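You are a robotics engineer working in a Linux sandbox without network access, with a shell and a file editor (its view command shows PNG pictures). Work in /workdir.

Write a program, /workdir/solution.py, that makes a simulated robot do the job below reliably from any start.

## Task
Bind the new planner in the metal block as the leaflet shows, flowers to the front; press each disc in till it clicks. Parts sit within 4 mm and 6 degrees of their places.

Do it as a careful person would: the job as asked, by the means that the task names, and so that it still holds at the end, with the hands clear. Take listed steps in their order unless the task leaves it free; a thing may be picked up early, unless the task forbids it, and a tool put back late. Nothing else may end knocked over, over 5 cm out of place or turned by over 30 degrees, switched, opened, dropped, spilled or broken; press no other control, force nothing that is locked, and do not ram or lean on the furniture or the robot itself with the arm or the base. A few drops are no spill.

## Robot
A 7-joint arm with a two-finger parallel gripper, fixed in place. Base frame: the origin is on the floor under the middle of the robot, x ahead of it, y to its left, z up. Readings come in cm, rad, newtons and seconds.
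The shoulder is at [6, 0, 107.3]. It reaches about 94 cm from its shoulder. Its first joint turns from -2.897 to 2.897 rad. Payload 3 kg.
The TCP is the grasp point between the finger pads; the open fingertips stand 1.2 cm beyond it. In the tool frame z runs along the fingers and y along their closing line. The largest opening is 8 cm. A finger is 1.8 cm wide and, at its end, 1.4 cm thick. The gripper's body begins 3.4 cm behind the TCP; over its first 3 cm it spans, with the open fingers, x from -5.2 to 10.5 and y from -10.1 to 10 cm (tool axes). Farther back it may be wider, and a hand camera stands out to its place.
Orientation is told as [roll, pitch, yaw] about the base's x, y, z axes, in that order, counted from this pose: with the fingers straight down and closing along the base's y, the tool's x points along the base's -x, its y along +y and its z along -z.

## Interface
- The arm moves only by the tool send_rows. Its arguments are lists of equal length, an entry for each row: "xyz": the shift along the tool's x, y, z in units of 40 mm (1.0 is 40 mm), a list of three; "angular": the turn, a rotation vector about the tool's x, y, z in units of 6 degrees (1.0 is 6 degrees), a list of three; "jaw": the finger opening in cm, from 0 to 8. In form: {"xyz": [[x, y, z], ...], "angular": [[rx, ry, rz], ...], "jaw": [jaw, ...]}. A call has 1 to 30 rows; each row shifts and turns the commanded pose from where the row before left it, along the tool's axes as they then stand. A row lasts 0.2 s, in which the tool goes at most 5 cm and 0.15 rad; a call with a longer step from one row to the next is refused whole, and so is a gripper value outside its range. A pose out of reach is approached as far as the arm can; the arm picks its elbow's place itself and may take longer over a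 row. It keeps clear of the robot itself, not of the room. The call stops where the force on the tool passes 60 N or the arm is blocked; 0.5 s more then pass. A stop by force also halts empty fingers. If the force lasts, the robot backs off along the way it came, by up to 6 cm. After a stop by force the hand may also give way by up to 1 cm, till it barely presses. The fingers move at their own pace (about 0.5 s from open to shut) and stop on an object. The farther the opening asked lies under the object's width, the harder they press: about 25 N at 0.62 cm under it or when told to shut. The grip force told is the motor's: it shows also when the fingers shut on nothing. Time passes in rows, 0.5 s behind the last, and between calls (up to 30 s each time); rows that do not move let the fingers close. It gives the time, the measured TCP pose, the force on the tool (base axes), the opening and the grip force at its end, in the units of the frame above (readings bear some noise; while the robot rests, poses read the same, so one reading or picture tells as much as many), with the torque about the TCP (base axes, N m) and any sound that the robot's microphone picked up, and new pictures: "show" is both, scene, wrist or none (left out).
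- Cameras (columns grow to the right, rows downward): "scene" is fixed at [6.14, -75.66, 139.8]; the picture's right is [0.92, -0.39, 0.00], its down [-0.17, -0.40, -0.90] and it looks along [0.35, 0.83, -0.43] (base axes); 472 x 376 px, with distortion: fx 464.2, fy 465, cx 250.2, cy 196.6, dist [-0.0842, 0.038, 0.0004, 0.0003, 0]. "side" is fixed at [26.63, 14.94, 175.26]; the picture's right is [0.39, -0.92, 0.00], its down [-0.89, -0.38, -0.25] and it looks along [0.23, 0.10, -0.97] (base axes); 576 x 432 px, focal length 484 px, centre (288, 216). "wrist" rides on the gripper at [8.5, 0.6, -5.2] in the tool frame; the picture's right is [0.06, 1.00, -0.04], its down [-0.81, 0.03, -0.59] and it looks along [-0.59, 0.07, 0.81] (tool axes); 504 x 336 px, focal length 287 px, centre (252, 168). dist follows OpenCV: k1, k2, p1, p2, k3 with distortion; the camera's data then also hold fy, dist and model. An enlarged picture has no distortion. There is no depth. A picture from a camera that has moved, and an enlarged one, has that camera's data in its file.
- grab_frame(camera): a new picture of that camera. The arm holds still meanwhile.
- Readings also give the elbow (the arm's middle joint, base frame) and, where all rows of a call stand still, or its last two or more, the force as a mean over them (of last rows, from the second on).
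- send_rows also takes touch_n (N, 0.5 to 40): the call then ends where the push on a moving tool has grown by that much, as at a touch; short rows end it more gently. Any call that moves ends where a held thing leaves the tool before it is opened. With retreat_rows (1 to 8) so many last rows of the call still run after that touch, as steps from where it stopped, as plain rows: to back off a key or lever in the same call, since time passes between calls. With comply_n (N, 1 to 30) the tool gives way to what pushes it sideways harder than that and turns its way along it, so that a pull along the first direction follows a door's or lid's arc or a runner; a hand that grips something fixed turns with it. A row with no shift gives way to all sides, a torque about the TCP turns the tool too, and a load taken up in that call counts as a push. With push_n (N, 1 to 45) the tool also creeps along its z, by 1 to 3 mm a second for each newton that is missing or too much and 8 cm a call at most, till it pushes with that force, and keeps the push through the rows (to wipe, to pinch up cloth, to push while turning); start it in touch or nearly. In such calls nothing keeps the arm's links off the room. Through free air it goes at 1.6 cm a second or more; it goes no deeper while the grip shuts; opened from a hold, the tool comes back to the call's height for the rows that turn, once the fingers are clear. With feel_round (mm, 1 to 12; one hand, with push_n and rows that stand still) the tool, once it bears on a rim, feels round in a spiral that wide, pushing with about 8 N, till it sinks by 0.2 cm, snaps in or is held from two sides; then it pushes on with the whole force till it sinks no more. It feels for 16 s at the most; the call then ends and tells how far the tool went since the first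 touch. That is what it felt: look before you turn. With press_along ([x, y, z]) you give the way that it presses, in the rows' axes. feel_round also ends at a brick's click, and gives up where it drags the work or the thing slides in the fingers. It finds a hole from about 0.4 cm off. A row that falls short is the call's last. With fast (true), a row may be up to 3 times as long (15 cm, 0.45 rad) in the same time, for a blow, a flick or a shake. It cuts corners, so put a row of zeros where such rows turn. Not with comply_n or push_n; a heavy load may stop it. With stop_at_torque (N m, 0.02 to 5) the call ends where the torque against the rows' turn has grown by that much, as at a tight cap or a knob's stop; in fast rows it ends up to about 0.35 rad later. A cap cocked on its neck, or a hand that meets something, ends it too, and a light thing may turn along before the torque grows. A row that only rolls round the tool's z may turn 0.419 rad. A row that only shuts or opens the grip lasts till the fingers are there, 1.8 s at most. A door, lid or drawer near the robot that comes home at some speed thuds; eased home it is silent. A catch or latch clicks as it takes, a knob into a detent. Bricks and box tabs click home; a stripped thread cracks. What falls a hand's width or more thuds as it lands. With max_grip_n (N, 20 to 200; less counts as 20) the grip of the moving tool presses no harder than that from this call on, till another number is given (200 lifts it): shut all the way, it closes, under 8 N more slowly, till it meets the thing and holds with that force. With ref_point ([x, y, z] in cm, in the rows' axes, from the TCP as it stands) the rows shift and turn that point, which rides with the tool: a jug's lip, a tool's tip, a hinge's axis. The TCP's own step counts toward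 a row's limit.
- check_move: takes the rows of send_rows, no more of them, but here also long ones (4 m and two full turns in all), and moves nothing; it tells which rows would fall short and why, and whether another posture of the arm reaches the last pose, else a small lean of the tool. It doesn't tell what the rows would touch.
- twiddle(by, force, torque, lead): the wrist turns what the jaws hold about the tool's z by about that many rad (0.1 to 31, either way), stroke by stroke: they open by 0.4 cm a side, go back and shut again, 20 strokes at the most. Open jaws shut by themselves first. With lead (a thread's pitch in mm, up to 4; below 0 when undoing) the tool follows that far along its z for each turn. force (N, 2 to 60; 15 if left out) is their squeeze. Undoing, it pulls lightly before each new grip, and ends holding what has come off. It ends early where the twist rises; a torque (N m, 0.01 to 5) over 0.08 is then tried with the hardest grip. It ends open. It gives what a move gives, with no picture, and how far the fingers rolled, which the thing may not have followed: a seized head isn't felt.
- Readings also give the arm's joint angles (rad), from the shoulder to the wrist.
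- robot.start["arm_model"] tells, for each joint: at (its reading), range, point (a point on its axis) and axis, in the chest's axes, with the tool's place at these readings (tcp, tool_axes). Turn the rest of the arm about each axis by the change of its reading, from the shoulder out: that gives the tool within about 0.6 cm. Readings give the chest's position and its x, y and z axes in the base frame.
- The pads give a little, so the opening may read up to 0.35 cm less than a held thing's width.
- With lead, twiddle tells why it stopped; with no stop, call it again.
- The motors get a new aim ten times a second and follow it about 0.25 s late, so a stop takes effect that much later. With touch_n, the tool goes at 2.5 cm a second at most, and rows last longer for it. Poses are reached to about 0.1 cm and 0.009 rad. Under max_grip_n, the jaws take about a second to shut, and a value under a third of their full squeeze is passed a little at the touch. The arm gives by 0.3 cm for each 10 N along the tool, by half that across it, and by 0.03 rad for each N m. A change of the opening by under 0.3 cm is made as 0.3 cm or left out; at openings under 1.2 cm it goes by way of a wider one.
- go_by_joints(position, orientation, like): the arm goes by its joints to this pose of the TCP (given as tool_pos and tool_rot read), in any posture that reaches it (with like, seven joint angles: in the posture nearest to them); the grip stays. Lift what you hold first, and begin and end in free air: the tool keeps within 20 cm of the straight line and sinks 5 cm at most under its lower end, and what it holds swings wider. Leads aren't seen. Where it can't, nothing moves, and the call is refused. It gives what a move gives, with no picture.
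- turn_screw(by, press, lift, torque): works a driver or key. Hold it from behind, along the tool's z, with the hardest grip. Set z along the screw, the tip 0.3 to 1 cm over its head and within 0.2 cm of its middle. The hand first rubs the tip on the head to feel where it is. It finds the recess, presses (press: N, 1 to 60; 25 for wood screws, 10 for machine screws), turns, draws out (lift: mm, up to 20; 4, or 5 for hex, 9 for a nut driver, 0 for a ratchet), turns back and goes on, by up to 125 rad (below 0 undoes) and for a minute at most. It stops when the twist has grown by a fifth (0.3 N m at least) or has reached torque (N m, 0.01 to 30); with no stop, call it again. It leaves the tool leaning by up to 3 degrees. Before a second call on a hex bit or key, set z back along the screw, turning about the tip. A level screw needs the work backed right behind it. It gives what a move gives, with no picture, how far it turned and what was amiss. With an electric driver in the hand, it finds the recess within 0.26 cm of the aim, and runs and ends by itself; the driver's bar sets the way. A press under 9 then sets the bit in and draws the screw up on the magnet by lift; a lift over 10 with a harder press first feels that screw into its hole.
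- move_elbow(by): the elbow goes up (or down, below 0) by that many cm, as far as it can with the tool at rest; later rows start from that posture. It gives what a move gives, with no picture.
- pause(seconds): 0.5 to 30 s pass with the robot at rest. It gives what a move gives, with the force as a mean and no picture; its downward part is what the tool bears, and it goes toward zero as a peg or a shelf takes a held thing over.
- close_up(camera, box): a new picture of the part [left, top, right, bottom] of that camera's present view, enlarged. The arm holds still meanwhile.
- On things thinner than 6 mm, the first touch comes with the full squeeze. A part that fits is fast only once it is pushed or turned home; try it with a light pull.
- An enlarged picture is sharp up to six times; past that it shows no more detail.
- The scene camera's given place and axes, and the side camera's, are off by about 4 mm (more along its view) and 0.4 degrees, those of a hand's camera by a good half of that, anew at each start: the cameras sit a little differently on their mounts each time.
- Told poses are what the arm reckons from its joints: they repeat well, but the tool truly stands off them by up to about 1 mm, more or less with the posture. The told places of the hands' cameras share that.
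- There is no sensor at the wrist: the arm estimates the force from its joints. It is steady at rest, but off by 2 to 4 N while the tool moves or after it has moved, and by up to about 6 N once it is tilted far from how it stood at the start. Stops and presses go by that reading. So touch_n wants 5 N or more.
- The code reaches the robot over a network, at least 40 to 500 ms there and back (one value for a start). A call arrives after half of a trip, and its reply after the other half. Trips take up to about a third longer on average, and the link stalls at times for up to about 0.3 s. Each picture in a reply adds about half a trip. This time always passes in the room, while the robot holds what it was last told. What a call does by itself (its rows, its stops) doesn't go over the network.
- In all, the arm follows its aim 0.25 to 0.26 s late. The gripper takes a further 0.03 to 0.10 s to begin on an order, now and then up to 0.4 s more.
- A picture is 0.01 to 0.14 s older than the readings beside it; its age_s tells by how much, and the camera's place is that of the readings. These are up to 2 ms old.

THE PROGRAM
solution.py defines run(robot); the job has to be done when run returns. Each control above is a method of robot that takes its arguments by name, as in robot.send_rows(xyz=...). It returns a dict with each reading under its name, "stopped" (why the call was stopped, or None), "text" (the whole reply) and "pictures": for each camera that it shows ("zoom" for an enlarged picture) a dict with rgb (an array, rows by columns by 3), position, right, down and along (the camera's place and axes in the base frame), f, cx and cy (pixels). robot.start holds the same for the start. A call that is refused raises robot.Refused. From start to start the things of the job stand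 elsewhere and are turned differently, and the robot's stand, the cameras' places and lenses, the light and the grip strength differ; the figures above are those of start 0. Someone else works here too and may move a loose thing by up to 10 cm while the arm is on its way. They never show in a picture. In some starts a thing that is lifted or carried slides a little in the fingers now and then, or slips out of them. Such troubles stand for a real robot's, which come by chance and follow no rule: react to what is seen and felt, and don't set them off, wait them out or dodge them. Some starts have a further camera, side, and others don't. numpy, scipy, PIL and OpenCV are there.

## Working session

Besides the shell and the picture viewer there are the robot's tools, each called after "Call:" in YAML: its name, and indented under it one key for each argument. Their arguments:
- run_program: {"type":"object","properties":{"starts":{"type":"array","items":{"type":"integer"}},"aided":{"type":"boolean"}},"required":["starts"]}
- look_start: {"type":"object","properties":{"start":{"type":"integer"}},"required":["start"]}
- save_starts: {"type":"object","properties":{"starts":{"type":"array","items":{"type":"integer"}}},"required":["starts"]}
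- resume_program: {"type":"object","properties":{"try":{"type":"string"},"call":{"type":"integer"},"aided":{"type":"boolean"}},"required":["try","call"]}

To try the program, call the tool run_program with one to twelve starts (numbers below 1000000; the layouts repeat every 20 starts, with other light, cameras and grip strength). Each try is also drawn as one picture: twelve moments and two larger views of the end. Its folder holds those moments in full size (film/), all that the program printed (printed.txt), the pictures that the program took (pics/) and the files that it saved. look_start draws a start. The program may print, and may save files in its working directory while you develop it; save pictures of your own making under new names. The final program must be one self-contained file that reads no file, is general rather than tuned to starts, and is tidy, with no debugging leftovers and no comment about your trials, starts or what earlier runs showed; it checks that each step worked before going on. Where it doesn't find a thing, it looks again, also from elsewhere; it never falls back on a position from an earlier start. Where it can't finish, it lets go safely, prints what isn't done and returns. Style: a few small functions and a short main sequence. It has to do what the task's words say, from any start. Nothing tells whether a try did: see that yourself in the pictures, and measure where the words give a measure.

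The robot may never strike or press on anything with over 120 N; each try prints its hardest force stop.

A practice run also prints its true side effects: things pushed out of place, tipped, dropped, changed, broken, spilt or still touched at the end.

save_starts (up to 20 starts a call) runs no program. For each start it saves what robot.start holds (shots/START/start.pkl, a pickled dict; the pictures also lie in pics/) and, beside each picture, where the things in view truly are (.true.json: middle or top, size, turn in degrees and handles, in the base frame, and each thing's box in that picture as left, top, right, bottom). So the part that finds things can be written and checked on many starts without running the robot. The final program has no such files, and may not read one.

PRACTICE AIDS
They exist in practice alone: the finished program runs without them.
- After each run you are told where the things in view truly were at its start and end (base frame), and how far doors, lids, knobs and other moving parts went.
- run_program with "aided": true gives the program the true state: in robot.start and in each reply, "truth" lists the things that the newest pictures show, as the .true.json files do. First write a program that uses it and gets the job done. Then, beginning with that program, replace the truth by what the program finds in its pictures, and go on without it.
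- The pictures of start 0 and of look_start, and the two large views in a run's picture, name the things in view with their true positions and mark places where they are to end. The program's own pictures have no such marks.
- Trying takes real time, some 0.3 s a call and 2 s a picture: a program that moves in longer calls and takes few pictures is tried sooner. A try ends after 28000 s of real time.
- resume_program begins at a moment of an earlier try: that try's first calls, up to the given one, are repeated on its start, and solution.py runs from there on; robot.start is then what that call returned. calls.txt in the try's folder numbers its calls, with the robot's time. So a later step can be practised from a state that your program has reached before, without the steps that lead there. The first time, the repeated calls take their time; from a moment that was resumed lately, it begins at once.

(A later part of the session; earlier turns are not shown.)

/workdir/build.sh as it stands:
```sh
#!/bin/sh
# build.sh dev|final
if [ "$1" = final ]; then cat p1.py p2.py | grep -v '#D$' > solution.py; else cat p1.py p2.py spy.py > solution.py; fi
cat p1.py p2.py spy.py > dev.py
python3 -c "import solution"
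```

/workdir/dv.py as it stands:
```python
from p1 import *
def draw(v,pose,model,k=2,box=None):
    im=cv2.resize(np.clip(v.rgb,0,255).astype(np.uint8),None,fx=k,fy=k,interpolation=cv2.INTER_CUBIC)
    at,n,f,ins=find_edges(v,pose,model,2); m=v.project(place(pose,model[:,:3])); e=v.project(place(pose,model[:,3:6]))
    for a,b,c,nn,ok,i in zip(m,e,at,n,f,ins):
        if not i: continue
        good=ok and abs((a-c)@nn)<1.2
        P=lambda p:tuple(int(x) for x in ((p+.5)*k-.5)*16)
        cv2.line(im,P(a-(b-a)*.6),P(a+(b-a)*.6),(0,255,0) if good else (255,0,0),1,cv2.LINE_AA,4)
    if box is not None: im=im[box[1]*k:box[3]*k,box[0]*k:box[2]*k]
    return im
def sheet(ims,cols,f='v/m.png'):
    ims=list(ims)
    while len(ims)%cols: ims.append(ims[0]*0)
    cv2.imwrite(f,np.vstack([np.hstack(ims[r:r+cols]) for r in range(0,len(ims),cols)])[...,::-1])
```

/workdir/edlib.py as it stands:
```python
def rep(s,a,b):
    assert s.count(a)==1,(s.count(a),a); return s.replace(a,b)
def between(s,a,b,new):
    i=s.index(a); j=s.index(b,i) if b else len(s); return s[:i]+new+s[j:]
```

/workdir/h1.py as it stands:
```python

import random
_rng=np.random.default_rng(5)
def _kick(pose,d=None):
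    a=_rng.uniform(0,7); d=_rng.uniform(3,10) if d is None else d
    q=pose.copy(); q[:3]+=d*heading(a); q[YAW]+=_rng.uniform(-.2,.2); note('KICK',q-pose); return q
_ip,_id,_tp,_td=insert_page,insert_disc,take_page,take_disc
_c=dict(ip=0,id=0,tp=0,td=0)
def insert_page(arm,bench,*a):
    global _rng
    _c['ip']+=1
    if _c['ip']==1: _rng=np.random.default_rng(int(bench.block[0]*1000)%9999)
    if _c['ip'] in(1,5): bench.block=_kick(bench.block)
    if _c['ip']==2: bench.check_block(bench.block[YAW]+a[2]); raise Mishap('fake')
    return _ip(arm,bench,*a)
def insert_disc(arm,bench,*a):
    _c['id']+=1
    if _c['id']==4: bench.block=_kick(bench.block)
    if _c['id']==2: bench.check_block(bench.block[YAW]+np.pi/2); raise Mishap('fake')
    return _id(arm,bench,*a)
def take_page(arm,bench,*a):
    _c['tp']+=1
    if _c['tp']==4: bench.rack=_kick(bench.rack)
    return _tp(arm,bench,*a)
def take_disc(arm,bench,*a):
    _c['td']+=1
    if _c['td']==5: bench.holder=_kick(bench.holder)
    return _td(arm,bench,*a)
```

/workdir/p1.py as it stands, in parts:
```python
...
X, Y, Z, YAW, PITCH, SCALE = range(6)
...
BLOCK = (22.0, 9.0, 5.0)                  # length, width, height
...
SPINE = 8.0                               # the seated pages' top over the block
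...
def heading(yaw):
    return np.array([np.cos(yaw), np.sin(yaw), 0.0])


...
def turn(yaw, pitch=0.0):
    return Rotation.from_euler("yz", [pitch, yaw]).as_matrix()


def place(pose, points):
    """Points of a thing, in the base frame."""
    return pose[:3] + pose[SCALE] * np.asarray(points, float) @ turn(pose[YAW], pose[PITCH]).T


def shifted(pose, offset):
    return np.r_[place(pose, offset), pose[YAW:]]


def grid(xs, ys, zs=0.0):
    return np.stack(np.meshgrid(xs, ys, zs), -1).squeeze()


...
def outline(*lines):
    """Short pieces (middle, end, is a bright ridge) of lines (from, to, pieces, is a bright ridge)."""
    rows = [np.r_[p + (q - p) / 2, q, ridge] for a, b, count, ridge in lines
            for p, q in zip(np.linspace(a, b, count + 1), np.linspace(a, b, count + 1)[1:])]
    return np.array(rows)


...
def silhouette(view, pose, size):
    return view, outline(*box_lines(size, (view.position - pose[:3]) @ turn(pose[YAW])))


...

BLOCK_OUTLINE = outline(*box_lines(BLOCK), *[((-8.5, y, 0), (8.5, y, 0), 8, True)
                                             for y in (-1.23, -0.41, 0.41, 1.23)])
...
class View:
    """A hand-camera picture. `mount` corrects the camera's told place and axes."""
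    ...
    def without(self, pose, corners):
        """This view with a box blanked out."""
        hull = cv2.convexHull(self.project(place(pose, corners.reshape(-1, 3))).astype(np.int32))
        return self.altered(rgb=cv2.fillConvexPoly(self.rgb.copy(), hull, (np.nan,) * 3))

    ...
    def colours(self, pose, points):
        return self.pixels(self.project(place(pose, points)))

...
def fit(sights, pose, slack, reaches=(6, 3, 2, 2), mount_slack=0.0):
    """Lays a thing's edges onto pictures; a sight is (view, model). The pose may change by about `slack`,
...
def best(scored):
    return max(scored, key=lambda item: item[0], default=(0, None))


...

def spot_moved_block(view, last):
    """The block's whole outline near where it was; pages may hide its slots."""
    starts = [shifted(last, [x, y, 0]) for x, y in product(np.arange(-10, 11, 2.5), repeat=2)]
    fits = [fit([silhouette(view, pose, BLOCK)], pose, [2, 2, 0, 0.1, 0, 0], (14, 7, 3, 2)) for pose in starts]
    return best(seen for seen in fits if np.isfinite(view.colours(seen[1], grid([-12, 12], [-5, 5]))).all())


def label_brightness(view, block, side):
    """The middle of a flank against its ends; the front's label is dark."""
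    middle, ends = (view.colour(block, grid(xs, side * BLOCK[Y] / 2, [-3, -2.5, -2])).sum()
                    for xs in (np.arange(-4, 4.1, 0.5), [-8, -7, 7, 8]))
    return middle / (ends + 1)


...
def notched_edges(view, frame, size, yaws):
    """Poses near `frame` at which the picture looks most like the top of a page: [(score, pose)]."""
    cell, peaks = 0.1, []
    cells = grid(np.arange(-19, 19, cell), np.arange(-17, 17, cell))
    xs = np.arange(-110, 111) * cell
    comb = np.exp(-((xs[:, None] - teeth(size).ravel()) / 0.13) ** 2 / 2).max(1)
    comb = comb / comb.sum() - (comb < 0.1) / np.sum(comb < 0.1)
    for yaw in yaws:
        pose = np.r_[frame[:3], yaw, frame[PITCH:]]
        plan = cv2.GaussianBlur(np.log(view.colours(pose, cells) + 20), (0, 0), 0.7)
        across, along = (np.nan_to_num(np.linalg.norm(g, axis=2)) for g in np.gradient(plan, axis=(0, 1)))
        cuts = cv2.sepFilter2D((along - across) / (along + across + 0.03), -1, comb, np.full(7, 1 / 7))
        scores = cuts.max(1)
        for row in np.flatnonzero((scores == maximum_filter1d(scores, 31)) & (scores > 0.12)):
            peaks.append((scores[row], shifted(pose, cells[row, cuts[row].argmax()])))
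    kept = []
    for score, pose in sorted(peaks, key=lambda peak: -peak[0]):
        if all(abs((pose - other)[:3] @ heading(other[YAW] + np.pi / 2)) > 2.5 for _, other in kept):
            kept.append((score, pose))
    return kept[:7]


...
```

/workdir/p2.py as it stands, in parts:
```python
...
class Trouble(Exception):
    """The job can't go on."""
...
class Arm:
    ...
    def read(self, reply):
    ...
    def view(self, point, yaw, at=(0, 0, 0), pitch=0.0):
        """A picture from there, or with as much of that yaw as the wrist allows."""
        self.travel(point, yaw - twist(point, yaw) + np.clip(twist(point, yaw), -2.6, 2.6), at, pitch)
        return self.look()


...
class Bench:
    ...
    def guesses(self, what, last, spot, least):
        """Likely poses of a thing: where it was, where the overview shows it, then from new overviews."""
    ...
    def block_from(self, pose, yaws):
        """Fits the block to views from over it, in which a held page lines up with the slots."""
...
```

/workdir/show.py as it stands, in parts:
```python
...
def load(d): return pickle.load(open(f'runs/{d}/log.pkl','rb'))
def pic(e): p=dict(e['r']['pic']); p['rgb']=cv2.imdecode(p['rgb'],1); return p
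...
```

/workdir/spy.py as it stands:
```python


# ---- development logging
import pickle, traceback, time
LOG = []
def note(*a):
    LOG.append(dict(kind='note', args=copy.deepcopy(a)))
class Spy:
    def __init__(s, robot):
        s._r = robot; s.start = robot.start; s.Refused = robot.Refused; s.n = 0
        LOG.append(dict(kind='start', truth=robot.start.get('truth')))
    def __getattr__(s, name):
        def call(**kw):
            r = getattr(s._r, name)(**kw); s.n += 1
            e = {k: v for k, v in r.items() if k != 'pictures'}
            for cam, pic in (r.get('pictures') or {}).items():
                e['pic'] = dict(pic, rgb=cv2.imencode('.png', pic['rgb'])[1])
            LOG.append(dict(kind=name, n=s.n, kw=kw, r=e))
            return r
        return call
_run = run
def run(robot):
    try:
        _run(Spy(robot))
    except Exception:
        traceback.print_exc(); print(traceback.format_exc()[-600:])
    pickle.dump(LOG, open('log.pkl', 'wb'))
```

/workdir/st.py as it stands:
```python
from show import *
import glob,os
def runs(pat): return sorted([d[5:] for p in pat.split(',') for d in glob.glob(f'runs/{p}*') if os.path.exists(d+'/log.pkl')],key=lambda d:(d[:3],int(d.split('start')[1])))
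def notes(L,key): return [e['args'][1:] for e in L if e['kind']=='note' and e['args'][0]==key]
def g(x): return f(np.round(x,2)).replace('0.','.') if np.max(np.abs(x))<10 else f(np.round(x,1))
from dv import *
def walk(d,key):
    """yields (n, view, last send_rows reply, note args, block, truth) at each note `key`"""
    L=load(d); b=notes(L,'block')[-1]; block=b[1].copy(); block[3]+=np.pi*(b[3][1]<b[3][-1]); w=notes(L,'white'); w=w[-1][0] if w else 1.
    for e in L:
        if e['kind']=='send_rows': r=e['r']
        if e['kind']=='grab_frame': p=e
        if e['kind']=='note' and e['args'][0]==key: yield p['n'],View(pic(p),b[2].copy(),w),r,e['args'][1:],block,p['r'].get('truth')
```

View /workdir/v/m.png

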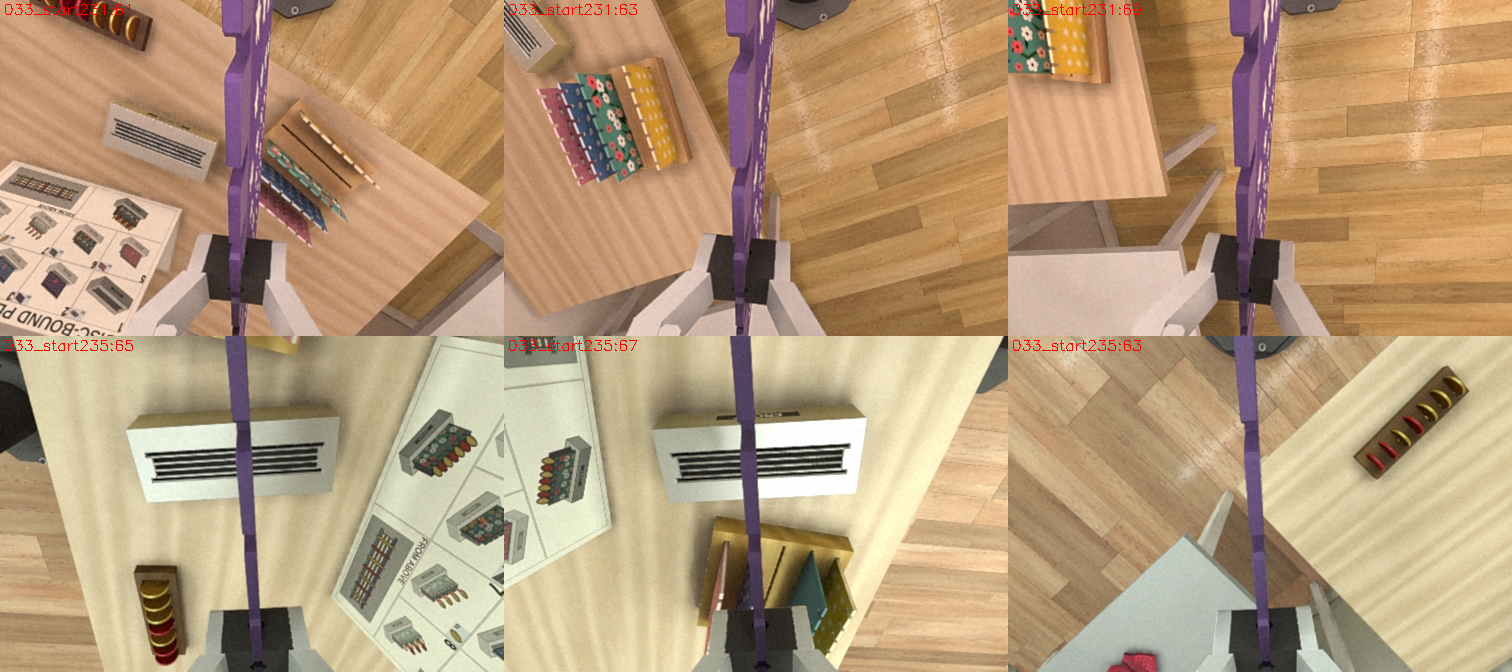

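```bash
cd /workdir && cat > ed3.py <<'EOF'
from edlib import *
s=open('p2.py').read()
s=between(s,"    def block_from","    def find_disc",'''    def block_from(self, guess, yaws, offsets):
        """Fits the block, starting at these offsets, to views from over it. Also tells how far it has moved."""
        at = (5, -3.5 * self.arm.eye[Y], guess[Z] - self.arm.safe_height)   # a held page then hides only the slots
        stack = grid([-9.7, 9.7], [-1.9, 1.9], [0, SPINE + 0.2])
        sights = [(self.arm.view(guess, yaw, at).without(guess, stack), BLOCK_OUTLINE) for yaw in yaws]
        share, pose = best(fit(sights, shifted(guess, [x, y, 0]), [0.5, 0.5, 0, 0.03, 0, 0], (6, 3, 2, 2))
                           for x, y in product(offsets, repeat=2))
        note("check block", share, (pose - self.block)[:3] @ turn(pose[YAW]), pose[YAW] - self.block[YAW], pose)  #D
        return share, pose, np.abs(place(pose, stack) - place(self.block, stack)).max()

    def check_block(self, yaw):
        """Makes sure, with the hand at this yaw, that the block still stands where it did; else finds it anew."""
        share, _, shift = self.block_from(self.block, [yaw], [0])
        if share > 0.75 and shift < 0.3:
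            return
        self.overview = []
        for guess in self.guesses("block", self.block, lambda view: spot_moved_block(view, self.block), 0.5):
            share, pose, shift = self.block_from(guess, [guess[YAW], guess[YAW] + np.pi], (0, -0.6, 0.6, -1.2, 1.2))
            if share > 0.75:
                break
        if shift > 0.25:
            self.block = pose

''')
open('p2.py','w').write(s)
EOF
python3 ed3.py && ./build.sh dev && cat p1.py p2.py spy.py h1.py > solution.py
```

```text
(no output)
```

Call:
run_program:
  starts: [231,232,235,236,239]
  aided: true

```text
start 231: the program ran to its end; ended at 1198 s after 699 calls; force stops 0; side effects: none; picture: runs/034_start231/film.png
truly, at the start (base frame, cm): binding block middle [51.2, 44.7, 76.9], turned -42.0 degrees; front cover middle [25.6, 60.4, 81.2], turned -63.0 degrees; pink section middle [33.0, 64.2, 80.9], turned 117.0 degrees; yellow section middle [18.5, 56.8, 80.9], turned 117.0 degrees; blue section middle [29.4, 62.4, 80.9], turned 117.0 degrees; back cover middle [22.0, 58.6, 81.2], turned -63.0 degrees; binding disc middle [46.5, 23.3, 77.1], turned -44.0 degrees; binding disc middle [55.6, 14.5, 77.1], turned -44.0 degrees; binding disc middle [48.8, 21.1, 77.1], turned -44.0 degrees; binding disc middle [53.3, 16.7, 77.1], turned -44.0 degrees; binding disc middle [51.1, 18.9, 77.1], turned -44.0 degrees; binding disc middle [60.1, 10.1, 77.1], turned -44.0 degrees; binding disc middle [57.9, 12.3, 77.1], turned -45.0 degrees; page rack middle [25.7, 60.5, 76.0], turned -63.0 degrees
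truly, at the end (base frame, cm): binding block middle [51.2, 44.7, 76.9], turned -42.0 degrees; front cover middle [26.2, 60.4, 81.2], turned -61.0 degrees; pink section middle [33.3, 64.3, 80.9], turned 119.0 degrees; yellow section middle [19.1, 56.3, 80.9], turned 119.0 degrees; blue section middle [51.9, 45.3, 81.6], turned 138.0 degrees; back cover middle [52.2, 45.9, 81.2], turned -42.0 degrees; binding disc middle [46.5, 23.3, 77.1], turned -44.0 degrees; binding disc middle [55.6, 14.5, 77.1], turned -44.0 degrees; binding disc middle [48.8, 21.1, 77.1], turned -44.0 degrees; binding disc middle [53.3, 16.7, 77.1], turned -44.0 degrees; binding disc middle [51.1, 18.9, 77.1], turned -44.0 degrees; binding disc middle [60.1, 10.1, 77.1], turned -44.0 degrees; binding disc middle [57.9, 12.3, 77.1], turned -45.0 degrees; leaflet middle [77.6, 56.2, 87.4], turned -37.0 degrees; disc rack middle [53.4, 16.8, 75.2], turned -44.0 degrees; page rack middle [26.2, 60.4, 76.0], turned -61.0 degrees
The back cover: it did not enter its slot.
The back cover: fake.
The yellow section: it did not enter its slot.
The yellow section: it did not enter its slot.
The yellow section: it did not enter its slot.
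The yellow section: it did not enter its slot.
Stopped: the yellow section is not in its slot. Not done: yellow section, pink section, front cover, gold disc, gold disc, gold disc, gold disc, red disc, red disc, red disc.

start 232: the program ran to its end; ended at 293 s after 162 calls; force stops 0; side effects: none; picture: runs/034_start232/film.png
truly, at the start (base frame, cm): binding block middle [38.3, 55.2, 77.0], turned 53.0 degrees; front cover middle [16.4, 72.4, 81.1], turned -50.0 degrees; pink section middle [19.4, 74.9, 80.8], turned -50.0 degrees; yellow section middle [10.6, 67.5, 80.8], turned 130.0 degrees; blue section middle [22.3, 77.4, 80.8], turned -50.0 degrees; back cover middle [13.4, 69.9, 81.1], turned -50.0 degrees; binding disc middle [57.0, 46.0, 77.2], turned 114.0 degrees; binding disc middle [60.5, 37.8, 77.2], turned 111.0 degrees; binding disc middle [58.1, 43.3, 77.2], turned 114.0 degrees; binding disc middle [61.7, 35.1, 77.2], turned -66.0 degrees; binding disc middle [64.1, 29.6, 77.2], turned -66.0 degrees; binding disc middle [59.3, 40.5, 77.2], turned -66.0 degrees; binding disc middle [62.9, 32.4, 77.2], turned -66.0 degrees; disc rack middle [60.5, 37.8, 75.4], turned -66.0 degrees
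truly, at the end (base frame, cm): binding block middle [38.6, 55.6, 77.0], turned 53.0 degrees; front cover middle [16.4, 72.3, 81.1], turned -50.0 degrees; pink section middle [19.4, 74.9, 80.8], turned -50.0 degrees; yellow section middle [10.5, 67.5, 80.8], turned 130.0 degrees; blue section middle [22.3, 77.3, 80.8], turned -50.0 degrees; back cover middle [39.2, 58.7, 83.5], turned -127.0 degrees; binding disc middle [57.0, 46.0, 77.2], turned 114.0 degrees; binding disc middle [60.5, 37.8, 77.2], turned 111.0 degrees; binding disc middle [58.1, 43.3, 77.2], turned 114.0 degrees; binding disc middle [61.7, 35.1, 77.2], turned -66.0 degrees; binding disc middle [64.1, 29.6, 77.2], turned -66.0 degrees; binding disc middle [59.3, 40.5, 77.2], turned -66.0 degrees; binding disc middle [62.9, 32.4, 77.2], turned -66.0 degrees; page rack middle [16.4, 72.4, 76.2], turned -50.0 degrees; leaflet middle [65.3, 67.8, 87.4], turned -33.0 degrees
Stopped: the back cover was not found. Not done: back cover, blue section, yellow section, pink section, front cover, gold disc, gold disc, gold disc, gold disc, red disc, red disc, red disc.

start 235: the program ran to its end; ended at 1043 s after 553 calls; force stops 0; side effects: none; picture: runs/034_start235/film.png
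truly, at the start (base frame, cm): binding block middle [43.6, 56.0, 75.6], turned 45.0 degrees; front cover middle [24.0, 69.7, 79.8], turned -60.0 degrees; pink section middle [34.4, 75.7, 79.5], turned 120.0 degrees; yellow section middle [20.7, 67.8, 79.5], turned 120.0 degrees; blue section middle [30.9, 73.8, 79.5], turned 120.0 degrees; back cover middle [27.4, 71.7, 79.8], turned -60.0 degrees; binding disc middle [48.3, 31.1, 75.8], turned 129.0 degrees; binding disc middle [54.1, 24.0, 75.8], turned 129.0 degrees; binding disc middle [50.2, 28.8, 75.8], turned 129.0 degrees; binding disc middle [58.0, 19.3, 75.8], turned 129.0 degrees; binding disc middle [56.0, 21.7, 75.8], turned 130.0 degrees; binding disc middle [59.9, 16.9, 75.8], turned 127.0 degrees; binding disc middle [52.2, 26.4, 75.8], turned -49.0 degrees; disc rack middle [54.1, 24.0, 74.0], turned -51.0 degrees
truly, at the end (base frame, cm): binding block middle [43.6, 56.0, 75.6], turned 45.0 degrees; front cover middle [44.7, 55.0, 79.8], turned 45.0 degrees; pink section middle [44.2, 55.5, 80.1], turned 45.0 degrees; yellow section middle [43.6, 56.0, 80.1], turned 45.0 degrees; blue section middle [43.0, 56.6, 80.1], turned 45.0 degrees; back cover middle [42.5, 57.1, 79.8], turned -135.0 degrees; binding disc middle [48.9, 61.3, 86.8], turned -135.0 degrees; binding disc middle [40.1, 52.4, 86.8], turned -134.0 degrees; binding disc middle [45.4, 57.8, 86.8], turned -134.0 degrees; binding disc middle [43.6, 56.0, 86.8], turned -135.0 degrees; binding disc middle [41.9, 54.2, 86.8], turned -135.0 degrees; binding disc middle [47.2, 59.5, 86.8], turned -135.0 degrees; binding disc middle [38.3, 50.7, 86.8], turned 45.0 degrees; page rack middle [27.5, 71.9, 74.8], turned -58.0 degrees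; leaflet middle [69.7, 67.3, 85.7], turned -56.0 degrees
The blue section: fake.
A gold disc: fake.

start 236: the program ran to its end; ended at 1350 s after 861 calls; force stops 0; side effects: none; picture: runs/034_start236/film.png
truly, at the start (base frame, cm): binding block middle [33.9, 42.4, 76.5], turned 90.0 degrees; front cover middle [8.3, 62.7, 80.6], turned -56.0 degrees; pink section middle [14.7, 67.2, 80.3], turned 124.0 degrees; yellow section middle [11.6, 65.0, 80.3], turned -56.0 degrees; blue section middle [2.0, 58.4, 80.3], turned -56.0 degrees; back cover middle [5.1, 60.5, 80.6], turned -56.0 degrees; binding disc middle [54.1, 27.0, 76.7], turned -42.0 degrees; binding disc middle [56.4, 25.0, 76.7], turned -42.0 degrees; binding disc middle [47.5, 33.0, 76.7], turned 140.0 degrees; binding disc middle [45.3, 35.0, 76.7], turned -42.0 degrees; binding disc middle [58.6, 23.0, 76.7], turned -42.0 degrees; binding disc middle [49.7, 31.0, 76.7], turned -42.0 degrees; binding disc middle [51.9, 29.0, 76.7], turned 138.0 degrees; page rack middle [8.4, 62.8, 75.7], turned -56.0 degrees; leaflet middle [50.2, 62.3, 87.3], turned -55.0 degrees
truly, at the end (base frame, cm): binding block middle [33.9, 42.8, 76.5], turned 90.0 degrees; front cover middle [35.3, 42.8, 80.6], turned 90.0 degrees; pink section middle [34.7, 42.8, 81.0], turned 89.0 degrees; yellow section middle [33.9, 42.9, 81.0], turned -90.0 degrees; blue section middle [33.1, 42.8, 81.0], turned -90.0 degrees; back cover middle [32.3, 42.8, 80.6], turned -90.0 degrees; binding disc middle [33.9, 40.4, 87.5], turned 89.0 degrees; binding disc middle [56.5, 25.1, 76.7], turned -42.0 degrees; binding disc middle [47.4, 32.9, 76.7], turned 140.0 degrees; binding disc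 middle [45.4, 35.1, 76.7], turned -42.0 degrees; binding disc middle [58.6, 22.9, 76.7], turned -42.0 degrees; binding disc middle [49.8, 31.1, 76.7], turned -42.0 degrees; binding disc middle [33.9, 35.5, 87.5], turned -91.0 degrees; leaflet middle [50.2, 62.3, 87.3], turned -55.0 degrees; disc rack middle [52.0, 29.0, 74.9], turned -42.0 degrees; page rack middle [8.3, 62.7, 75.7], turned -56.0 degrees
The back cover: it did not enter its slot.
The back cover: fake.
The yellow section: it did not enter its slot.
The yellow section: it did not enter its slot.
A gold disc: fake.
Stopped: the block was not found. Not done: gold disc, gold disc, red disc, red disc, red disc.

start 239: the program ran to its end; ended at 980 s after 543 calls; force stops 0; side effects: none; picture: runs/034_start239/film.png
truly, at the start (base frame, cm): binding block middle [24.2, 49.9, 75.8], turned 114.0 degrees; front cover middle [8.3, 71.5, 80.0], turned -55.0 degrees; pink section middle [14.9, 76.1, 79.7], turned 125.0 degrees; yellow section middle [1.9, 67.1, 79.7], turned 125.0 degrees; blue section middle [11.6, 73.8, 79.7], turned 125.0 degrees; back cover middle [5.1, 69.2, 80.0], turned -55.0 degrees; binding disc middle [49.8, 37.1, 76.0], turned -64.0 degrees; binding disc middle [44.4, 48.1, 76.0], turned -64.0 degrees; binding disc middle [51.1, 34.3, 76.0], turned -64.0 degrees; binding disc middle [52.5, 31.6, 76.0], turned 116.0 degrees; binding disc middle [47.1, 42.6, 76.0], turned 116.0 degrees; binding disc middle [45.8, 45.3, 76.0], turned -64.0 degrees; binding disc middle [48.4, 39.8, 76.0], turned 116.0 degrees; disc rack middle [48.4, 39.8, 74.2], turned -64.0 degrees; leaflet middle [48.1, 74.6, 86.6], turned -64.0 degrees; page rack middle [8.4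, 71.6, 75.0], turned -55.0 degrees
truly, at the end (base frame, cm): binding block middle [24.1, 49.9, 75.8], turned 114.0 degrees; front cover middle [25.6, 50.6, 80.0], turned 114.0 degrees; pink section middle [24.8, 50.3, 80.4], turned 114.0 degrees; yellow section middle [24.1, 50.0, 80.4], turned 114.0 degrees; blue section middle [23.3, 49.6, 80.4], turned 114.0 degrees; back cover middle [22.7, 49.3, 80.0], turned -66.0 degrees; binding disc middle [25.2, 47.7, 87.0], turned 114.0 degrees; binding disc middle [22.1, 54.5, 87.0], turned 114.0 degrees; binding disc middle [21.0, 56.8, 87.0], turned 114.0 degrees; binding disc middle [26.2, 45.4, 87.0], turned -66.0 degrees; binding disc middle [23.1, 52.3, 87.0], turned -66.0 degrees; binding disc middle [24.1, 50.0, 87.0], turned 114.0 degrees; binding disc middle [27.2, 43.1, 87.0], turned -65.0 degrees; page rack middle [8.3, 71.5, 75.0], turned -55.0 degrees
The blue section: fake.
A gold disc: fake.
```

```bash
cd /workdir; cat > t22.py <<'E'
from st import *
import time
rng=np.random.default_rng(0); R=[];R2=[]
for d in runs('024,025,028'):
    L=load(d); b=notes(L,'block')[-1]; block=b[1]; w=notes(L,'white')[-1][0]; V=[]
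    for e in L:
        if e['kind']=='note' and e['args'][0]=='block': break
        if e['kind']=='grab_frame': V.append(View(pic(e),b[2].copy(),w))
    V=[v for v in V[-6:] if v.axes[2,2]<-.97]
    fin=View(pic([e for e in L if e['kind']=='grab_frame'][-1]),b[2].copy(),w)
    for views,out in((V,R),([fin],R2)):
        q=block.copy(); q[:3]+=rng.uniform(2,10)*heading(rng.uniform(0,7)); q[3]+=rng.uniform(-.25,.25); t=time.time()
        starts=[shifted(q,[x,y,0]) for x,y in product(np.arange(-10,11,2.5),repeat=2)]
        sh,p=best(fit([silhouette(v,s,BLOCK) for v in views],s,[2,2,0,.1,0,0],(20,10,4,2)) for s in starts)
        e=(p-block)[:3]@turn(block[3]); out.append((sh,abs(e[0]),abs(e[1]),abs(p[3]-block[3])*9.5,time.time()-t))
for r in (R,R2):
    r=np.array(r); print(len(r),'share',g(np.sort(r[:,0])[:7]),'\n along',g(np.sort(r[:,1])[-7:]),'across',g(np.sort(r[:,2])[-7:]),'yaw',g(np.sort(r[:,3])[-5:]),'t',r[:,4].mean())
E
python3 t22.py
```

```text
36 share [.73 .77 .96 .96 .98 .98 .98] 
 along [.02 .03 .03 .03 .04 1.2 1.28] across [.02 .02 .02 .03 .03 .03 .04] yaw [.01 .02 .02 .02 .03] t 5.459405799706777
36 share [.62 .65 .65 .71 .75 .77 .77] 
 along [.06 .12 1.24 1.62 3.31 4.13 5.01] across [.76 .78 .95 .98 1.08 3.32 9.23] yaw [.03 .04 .04 .05 .08] t 3.1669854124387107
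```

```bash
cd /workdir && cat > ed4.py <<'EOF'
from edlib import *
s=open('p1.py').read()
s=between(s,"def spot_moved_block","def label_brightness",'''def edge_plan(view, pose, cells):
    """For these cells of a plane: near 1 on an edge along its y, near -1 on an edge along its x."""
    plan = cv2.GaussianBlur(np.log(view.colours(pose, cells) + 20), (0, 0), 0.7)
    across, along = (np.nan_to_num(np.linalg.norm(g, axis=2)) for g in np.gradient(plan, axis=(0, 1)))
    return (along - across) / (along + across + 0.03)


def spot_moved_block(views, last):
    """The pose near the last one that best shows the block's sides and corners; pages may hide the rest."""
    cells, peaks = grid(*[np.arange(-192, 192) / 8] * 2), []
    x, y = np.abs(np.meshgrid(np.arange(-88, 89) / 8, np.arange(-36, 37) / 8))
    border = 3.0 * (x == BLOCK[X] / 2) * (y > 2.8) - (y == BLOCK[Y] / 2)
    for yaw in last[YAW] + np.radians(np.arange(-30, 31)):
        pose = np.r_[last[:3], yaw, last[PITCH:]]
        score = cv2.filter2D(sum(edge_plan(view, pose, cells) for view in views), -1, border)
        peaks.append((score.max(), shifted(pose, cells.reshape(-1, 3)[score.argmax()])))
    return best(peaks)[1]


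def fit_block(views, pose):
    sights = [(view.without(pose, STACK), BLOCK_OUTLINE) for view in views]
    return fit(sights, pose, [0.5, 0.5, 0, 0.03, 0, 0], (6, 3, 2, 2))


''')
s=between(s,"        plan = cv2.GaussianBlur(np.log(view.colours(pose, cells) + 20), (0, 0), 0.7)\n        across","        scores = cuts.max(1)",'''        cuts = cv2.sepFilter2D(edge_plan(view, pose, cells), -1, comb, np.full(7, 1 / 7))
''')
s=rep(s,"BLOCK_OUTLINE = outline(","STACK = grid([-9.7, 9.7], [-1.9, 1.9], [0, SPINE + 0.2])   # the corners of the pages in the block\nBLOCK_OUTLINE = outline(")
open('p1.py','w').write(s)
s=open('p2.py').read()
s=between(s,"    def block_from","    def find_disc",'''    def moved(self, pose):
        """Whether this pose of the block is another than the known one."""
        return np.abs(place(pose, STACK) - place(self.block, STACK)).max() > 0.3

    def check_block(self, yaw):
        """Makes sure that the block still stands where it did, else finds it anew. The hand comes at this yaw."""
        arm, guess = self.arm, self.block
        at = (5, -3.5 * arm.eye[Y], guess[Z] - arm.safe_height)   # a held page then hides only the slots
        share, pose = fit_block([arm.view(guess, yaw, at)], guess)
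        note("check block", share, (pose - self.block)[:3] @ turn(pose[YAW]), pose[YAW] - self.block[YAW])  #D
        if share > 0.75 and not self.moved(pose):
            return
        for height in (26, 26, 30, 26, 28):
            views = [arm.view(guess, guess[YAW] + side * np.pi / 2, (8, 0, -height), 0.6) for side in (-1, 1)]
            share, pose = fit_block(views, spot_moved_block(views, self.block))
            note("refind", share, pose)  #D
            if share > 0.75 and np.linalg.norm(pose[:2] - guess[:2]) < 2:
                self.block = pose
                return
            guess = pose
        raise Trouble("the block was not found")

''')
open('p2.py','w').write(s)
EOF
python3 ed4.py && ./build.sh dev && python3 - <<'E'
s=open('t22.py').read()
a=s.index("        starts=["); b=s.index("        e=(p-block)")
open('t22.py','w').write(s[:a]+"        sh,p=fit_block(views,spot_moved_block(views,q))\n"+s[b:])
E
python3 t22.py
```

```text
36 share [.9 .9 .9 .9 .9 .9 .9] 
 along [.02 .02 .02 .03 .04 .04 .04] across [.02 .02 .02 .03 .03 .04 .05] yaw [.01 .01 .01 .02 .03] t 2.6106159223450556
36 share [.8 .85 .88 .9 .9 .9 .9] 
 along [.03 .04 .04 .04 .05 .05 .06] across [.05 .06 .06 .07 .08 .1 .13] yaw [.02 .02 .03 .03 .04] t 1.58718650870853
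```

```bash
cd /workdir && sed -i 's/for height in (26, 26, 30, 26, 28):/for height in (28, 28, 32, 28, 30):/' p2.py && ./build.sh dev && cat p1.py p2.py spy.py h1.py > solution.py
```

```text
(no output)
```

Call:
run_program:
  starts: [231,232,236,243,250]
  aided: true

```text
start 231: the program ran to its end; ended at 918 s after 527 calls; force stops 0; side effects: none; picture: runs/035_start231/film.png
truly, at the start (base frame, cm): binding block middle [51.2, 44.7, 76.9], turned -42.0 degrees; front cover middle [25.6, 60.4, 81.2], turned -63.0 degrees; pink section middle [33.0, 64.2, 80.9], turned 117.0 degrees; yellow section middle [18.5, 56.8, 80.9], turned 117.0 degrees; blue section middle [29.4, 62.4, 80.9], turned 117.0 degrees; back cover middle [22.0, 58.6, 81.2], turned -63.0 degrees; binding disc middle [46.5, 23.3, 77.1], turned -44.0 degrees; binding disc middle [55.6, 14.5, 77.1], turned -44.0 degrees; binding disc middle [48.8, 21.1, 77.1], turned -44.0 degrees; binding disc middle [53.3, 16.7, 77.1], turned -44.0 degrees; binding disc middle [51.1, 18.9, 77.1], turned -44.0 degrees; binding disc middle [60.1, 10.1, 77.1], turned -44.0 degrees; binding disc middle [57.9, 12.3, 77.1], turned -45.0 degrees; page rack middle [25.7, 60.5, 76.0], turned -63.0 degrees
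truly, at the end (base frame, cm): binding block middle [51.5, 44.7, 76.9], turned -42.0 degrees; front cover middle [50.5, 43.5, 81.2], turned -42.0 degrees; pink section middle [51.0, 44.1, 81.6], turned 138.0 degrees; yellow section middle [51.5, 44.7, 81.6], turned 138.0 degrees; blue section middle [52.1, 45.3, 81.6], turned 138.0 degrees; back cover middle [52.6, 45.9, 81.2], turned -42.0 degrees; binding disc middle [57.3, 39.6, 88.5], turned -42.0 degrees; binding disc middle [51.5, 44.8, 88.5], turned -42.0 degrees; binding disc middle [53.4, 43.1, 88.5], turned -42.0 degrees; binding disc middle [47.7, 48.2, 88.5], turned -42.0 degrees; binding disc middle [45.8, 50.0, 88.5], turned -42.0 degrees; binding disc middle [55.4, 41.3, 88.5], turned -42.0 degrees; binding disc middle [49.6, 46.5, 88.5], turned -42.0 degrees; leaflet middle [77.6, 56.2, 87.4], turned -37.0 degrees; page rack middle [25.6, 60.4, 76.0], turned -63.0 degrees
The blue section: fake.
A gold disc: fake.

start 232: the program ran to its end; ended at 809 s after 505 calls; force stops 0; side effects: none; picture: runs/035_start232/film.png
truly, at the start (base frame, cm): binding block middle [38.3, 55.2, 77.0], turned 53.0 degrees; front cover middle [16.4, 72.4, 81.1], turned -50.0 degrees; pink section middle [19.4, 74.9, 80.8], turned -50.0 degrees; yellow section middle [10.6, 67.5, 80.8], turned 130.0 degrees; blue section middle [22.3, 77.4, 80.8], turned -50.0 degrees; back cover middle [13.4, 69.9, 81.1], turned -50.0 degrees; binding disc middle [57.0, 46.0, 77.2], turned 114.0 degrees; binding disc middle [60.5, 37.8, 77.2], turned 111.0 degrees; binding disc middle [58.1, 43.3, 77.2], turned 114.0 degrees; binding disc middle [61.7, 35.1, 77.2], turned -66.0 degrees; binding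 disc middle [64.1, 29.6, 77.2], turned -66.0 degrees; binding disc middle [59.3, 40.5, 77.2], turned -66.0 degrees; binding disc middle [62.9, 32.4, 77.2], turned -66.0 degrees; disc rack middle [60.5, 37.8, 75.4], turned -66.0 degrees
truly, at the end (base frame, cm): binding block middle [38.3, 55.2, 77.0], turned 53.0 degrees; front cover middle [39.5, 54.3, 81.1], turned 53.0 degrees; pink section middle [39.0, 54.8, 81.4], turned -127.0 degrees; yellow section middle [38.4, 55.2, 81.4], turned 53.0 degrees; blue section middle [37.7, 55.7, 81.4], turned -127.0 degrees; back cover middle [37.1, 56.1, 81.1], turned -127.0 degrees; binding disc middle [42.7, 61.1, 87.9], turned -127.0 degrees; binding disc middle [35.4, 51.3, 87.9], turned -127.0 degrees; binding disc middle [39.8, 57.2, 87.9], turned -127.0 degrees; binding disc middle [41.3, 59.1, 87.9], turned 53.0 degrees; binding disc middle [36.9, 53.3, 87.9], turned 54.0 degrees; binding disc middle [38.4, 55.2, 87.9], turned 53.0 degrees; binding disc middle [34.0, 49.4, 87.9], turned 53.0 degrees; page rack middle [16.3, 72.3, 76.2], turned -50.0 degrees; leaflet middle [65.3, 67.8, 87.4], turned -33.0 degrees
The blue section: fake.
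A gold disc: fake.

start 236: the program ran to its end; ended at 853 s after 523 calls; force stops 0; side effects: none; picture: runs/035_start236/film.png
truly, at the start (base frame, cm): binding block middle [33.9, 42.4, 76.5], turned 90.0 degrees; front cover middle [8.3, 62.7, 80.6], turned -56.0 degrees; pink section middle [14.7, 67.2, 80.3], turned 124.0 degrees; yellow section middle [11.6, 65.0, 80.3], turned -56.0 degrees; blue section middle [2.0, 58.4, 80.3], turned -56.0 degrees; back cover middle [5.1, 60.5, 80.6], turned -56.0 degrees; binding disc middle [54.1, 27.0, 76.7], turned -42.0 degrees; binding disc middle [56.4, 25.0, 76.7], turned -42.0 degrees; binding disc middle [47.5, 33.0, 76.7], turned 140.0 degrees; binding disc middle [45.3, 35.0, 76.7], turned -42.0 degrees; binding disc middle [58.6, 23.0, 76.7], turned -42.0 degrees; binding disc middle [49.7, 31.0, 76.7], turned -42.0 degrees; binding disc middle [51.9, 29.0, 76.7], turned 138.0 degrees; page rack middle [8.4, 62.8, 75.7], turned -56.0 degrees; leaflet middle [50.2, 62.3, 87.3], turned -55.0 degrees
truly, at the end (base frame, cm): binding block middle [33.9, 42.4, 76.5], turned 90.0 degrees; front cover middle [35.4, 42.4, 80.6], turned 90.0 degrees; pink section middle [34.7, 42.4, 81.0], turned 90.0 degrees; yellow section middle [33.9, 42.4, 81.0], turned -90.0 degrees; blue section middle [33.1, 42.4, 81.0], turned -90.0 degrees; back cover middle [32.3, 42.4, 80.6], turned -90.0 degrees; binding disc middle [33.9, 40.0, 87.5], turned 90.0 degrees; binding disc middle [33.9, 42.4, 87.5], turned 90.0 degrees; binding disc middle [34.0, 49.8, 87.5], turned -90.0 degrees; binding disc middle [34.0, 47.3, 87.5], turned 90.0 degrees; binding disc middle [33.9, 44.9, 87.5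], turned 90.0 degrees; binding disc middle [33.9, 37.5, 87.5], turned 90.0 degrees; binding disc middle [33.9, 35.1, 87.5], turned -90.0 degrees; leaflet middle [50.2, 62.3, 87.3], turned -55.0 degrees; page rack middle [8.2, 62.7, 75.7], turned -56.0 degrees; disc rack middle [52.0, 29.0, 74.9], turned -42.0 degrees
The blue section: fake.
A gold disc: fake.

start 243: the program ran to its end; ended at 851 s after 529 calls; force stops 0; side effects: none; picture: runs/035_start243/film.png
truly, at the start (base frame, cm): binding block middle [30.1, 75.0, 76.0], turned 173.0 degrees; front cover middle [-0.9, 67.6, 80.2], turned 0.0 degrees; pink section middle [-0.9, 71.6, 79.9], turned 0.0 degrees; yellow section middle [-0.8, 75.5, 79.9], turned 0.0 degrees; blue section middle [-1.0, 59.9, 79.9], turned 180.0 degrees; back cover middle [-0.9, 63.7, 80.2], turned 0.0 degrees; binding disc middle [35.4, 52.8, 76.2], turned 176.0 degrees; binding disc middle [41.4, 52.4, 76.2], turned 176.0 degrees; binding disc middle [38.4, 52.6, 76.2], turned 176.0 degrees; binding disc middle [50.4, 51.8, 76.2], turned 176.0 degrees; binding disc middle [47.4, 52.0, 76.2], turned -2.0 degrees; binding disc middle [44.4, 52.2, 76.2], turned -4.0 degrees; binding disc middle [53.4, 51.6, 76.2], turned -4.0 degrees; disc rack middle [44.4, 52.2, 74.5], turned -4.0 degrees
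truly, at the end (base frame, cm): binding block middle [30.2, 74.9, 76.0], turned 173.0 degrees; front cover middle [30.4, 76.5, 80.2], turned 173.0 degrees; pink section middle [30.3, 75.7, 80.6], turned -7.0 degrees; yellow section middle [30.2, 74.9, 80.6], turned -7.0 degrees; blue section middle [30.1, 74.1, 80.6], turned 173.0 degrees; back cover middle [30.0, 73.3, 80.2], turned -7.0 degrees; binding disc middle [27.8, 75.4, 87.1], turned 173.0 degrees; binding disc middle [30.2, 75.0, 87.1], turned 173.0 degrees; binding disc middle [32.7, 74.7, 87.1], turned 173.0 degrees; binding disc middle [25.3, 75.7, 87.1], turned 173.0 degrees; binding disc middle [37.6, 74.1, 87.1], turned -7.0 degrees; binding disc middle [35.1, 74.4, 87.1], turned -7.0 degrees; binding disc middle [22.9, 76.0, 87.1], turned -7.0 degrees; leaflet middle [33.5, 99.8, 87.8], turned 5.0 degrees; disc rack middle [44.4, 52.2, 74.5], turned -4.0 degrees; page rack middle [-0.9, 67.3, 75.3], turned 0.0 degrees
The blue section: fake.
A gold disc: fake.

start 250: the program ran to its end; ended at 865 s after 536 calls; force stops 0; side effects: none; picture: runs/035_start250/film.png
truly, at the start (base frame, cm): binding block middle [50.9, 48.6, 77.0], turned 7.0 degrees; front cover middle [36.7, 68.9, 81.5], turned -59.0 degrees; pink section middle [44.0, 73.3, 81.1], turned 121.0 degrees; yellow section middle [40.4, 71.1, 81.1], turned -59.0 degrees; blue section middle [29.6, 64.7, 81.1], turned -59.0 degrees; back cover middle [33.2, 66.9, 81.5], turned -59.0 degrees; binding disc middle [69.2, 45.4, 77.2], turned -69.0 degrees; binding disc middle [73.8, 33.3, 77.2], turned -69.0 degrees; binding disc middle [70.3, 42.3, 77.2], turned -69.0 degrees; binding disc middle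 [75.0, 30.2, 77.2], turned -69.0 degrees; binding disc middle [71.5, 39.3, 77.2], turned -69.0 degrees; binding disc middle [76.1, 27.2, 77.2], turned -70.0 degrees; binding disc middle [72.7, 36.3, 77.2], turned -69.0 degrees
truly, at the end (base frame, cm): binding block middle [50.9, 48.6, 77.0], turned 7.0 degrees; front cover middle [51.1, 46.9, 81.5], turned 7.0 degrees; pink section middle [51.0, 47.7, 81.9], turned 7.0 degrees; yellow section middle [50.9, 48.6, 81.9], turned -173.0 degrees; blue section middle [50.8, 49.4, 81.9], turned -173.0 degrees; back cover middle [50.7, 50.2, 81.5], turned -173.0 degrees; binding disc middle [53.5, 48.9, 88.9], turned 7.0 degrees; binding disc middle [45.6, 47.9, 88.9], turned 7.0 degrees; binding disc middle [58.8, 49.5, 88.9], turned 7.0 degrees; binding disc middle [50.9, 48.5, 88.9], turned 7.0 degrees; binding disc middle [48.2, 48.2, 88.9], turned 7.0 degrees; binding disc middle [56.1, 49.2, 88.9], turned 7.0 degrees; binding disc middle [43.0, 47.6, 88.9], turned 7.0 degrees; page rack middle [36.2, 68.7, 76.2], turned -59.0 degrees; leaflet middle [72.4, 72.8, 86.9], turned -56.0 degrees
The blue section: fake.
A gold disc: fake.
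```

```bash
cd /workdir && cat build.sh && python3 res.py 035; python3 ev.py 035; wc -l p1.py p2.py
```

```text
#!/bin/sh
# build.sh dev|final
if [ "$1" = final ]; then cat p1.py p2.py | grep -v '#D$' > solution.py; else cat p1.py p2.py spy.py > solution.py; fi
cat p1.py p2.py spy.py > dev.py
python3 -c "import solution"
035_start231 t918 OK p.07 d.14 F||28||||28| blk1. chk.33/.85 face.89 edge.62 seat.21/.3 hold.94 pre.75 roll.64 viv1.73/3.65 j3 .65 u1 SUNK-.03 SUNK.19 The blue section: fake. / A gold disc: fake.
035_start232 t809 OK p.12 d.13 F|28|||||| blk1. chk.38/.54 face.76 edge.32 seat.29/.38 hold.96 pre.92 roll.57 viv1.98/3.28 j3 .67 u1 The blue section: fake. / A gold disc: fake.
035_start236 t852 OK p.11 d.12 F||||||| blk1. chk.43/.68 face.74 edge.61 seat.21/.25 hold1. pre.85 roll.71 viv1.58/3.72 j3 1.72 u3 The blue section: fake. / A gold disc: fake.
035_start243 t850 OK p.12 d.2 F||28!40|28|28||| blk1. chk.15/.4 face.76 edge.46 seat.18/.4 hold.96 pre.89 roll.57 viv1.63/3.37 j3 1.47 u1 SUNK-1.73 The blue section: fake. / A gold disc: fake.
035_start250 t864 OK p.09 d.1 F||||||| blk1. chk.32/.63 face.76 edge.5 seat.29/.38 hold.94 pre.83 roll.57 viv1.64/2.76 j3 .81 u1 The blue section: fake. / A gold disc: fake.
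035_start243  ye-slide@154(t+2)[.1 -1.8]t1
035_start250  re-slide@497(t+8)[-. -.4]
  371 p1.py
  553 p2.py
  924 total
```

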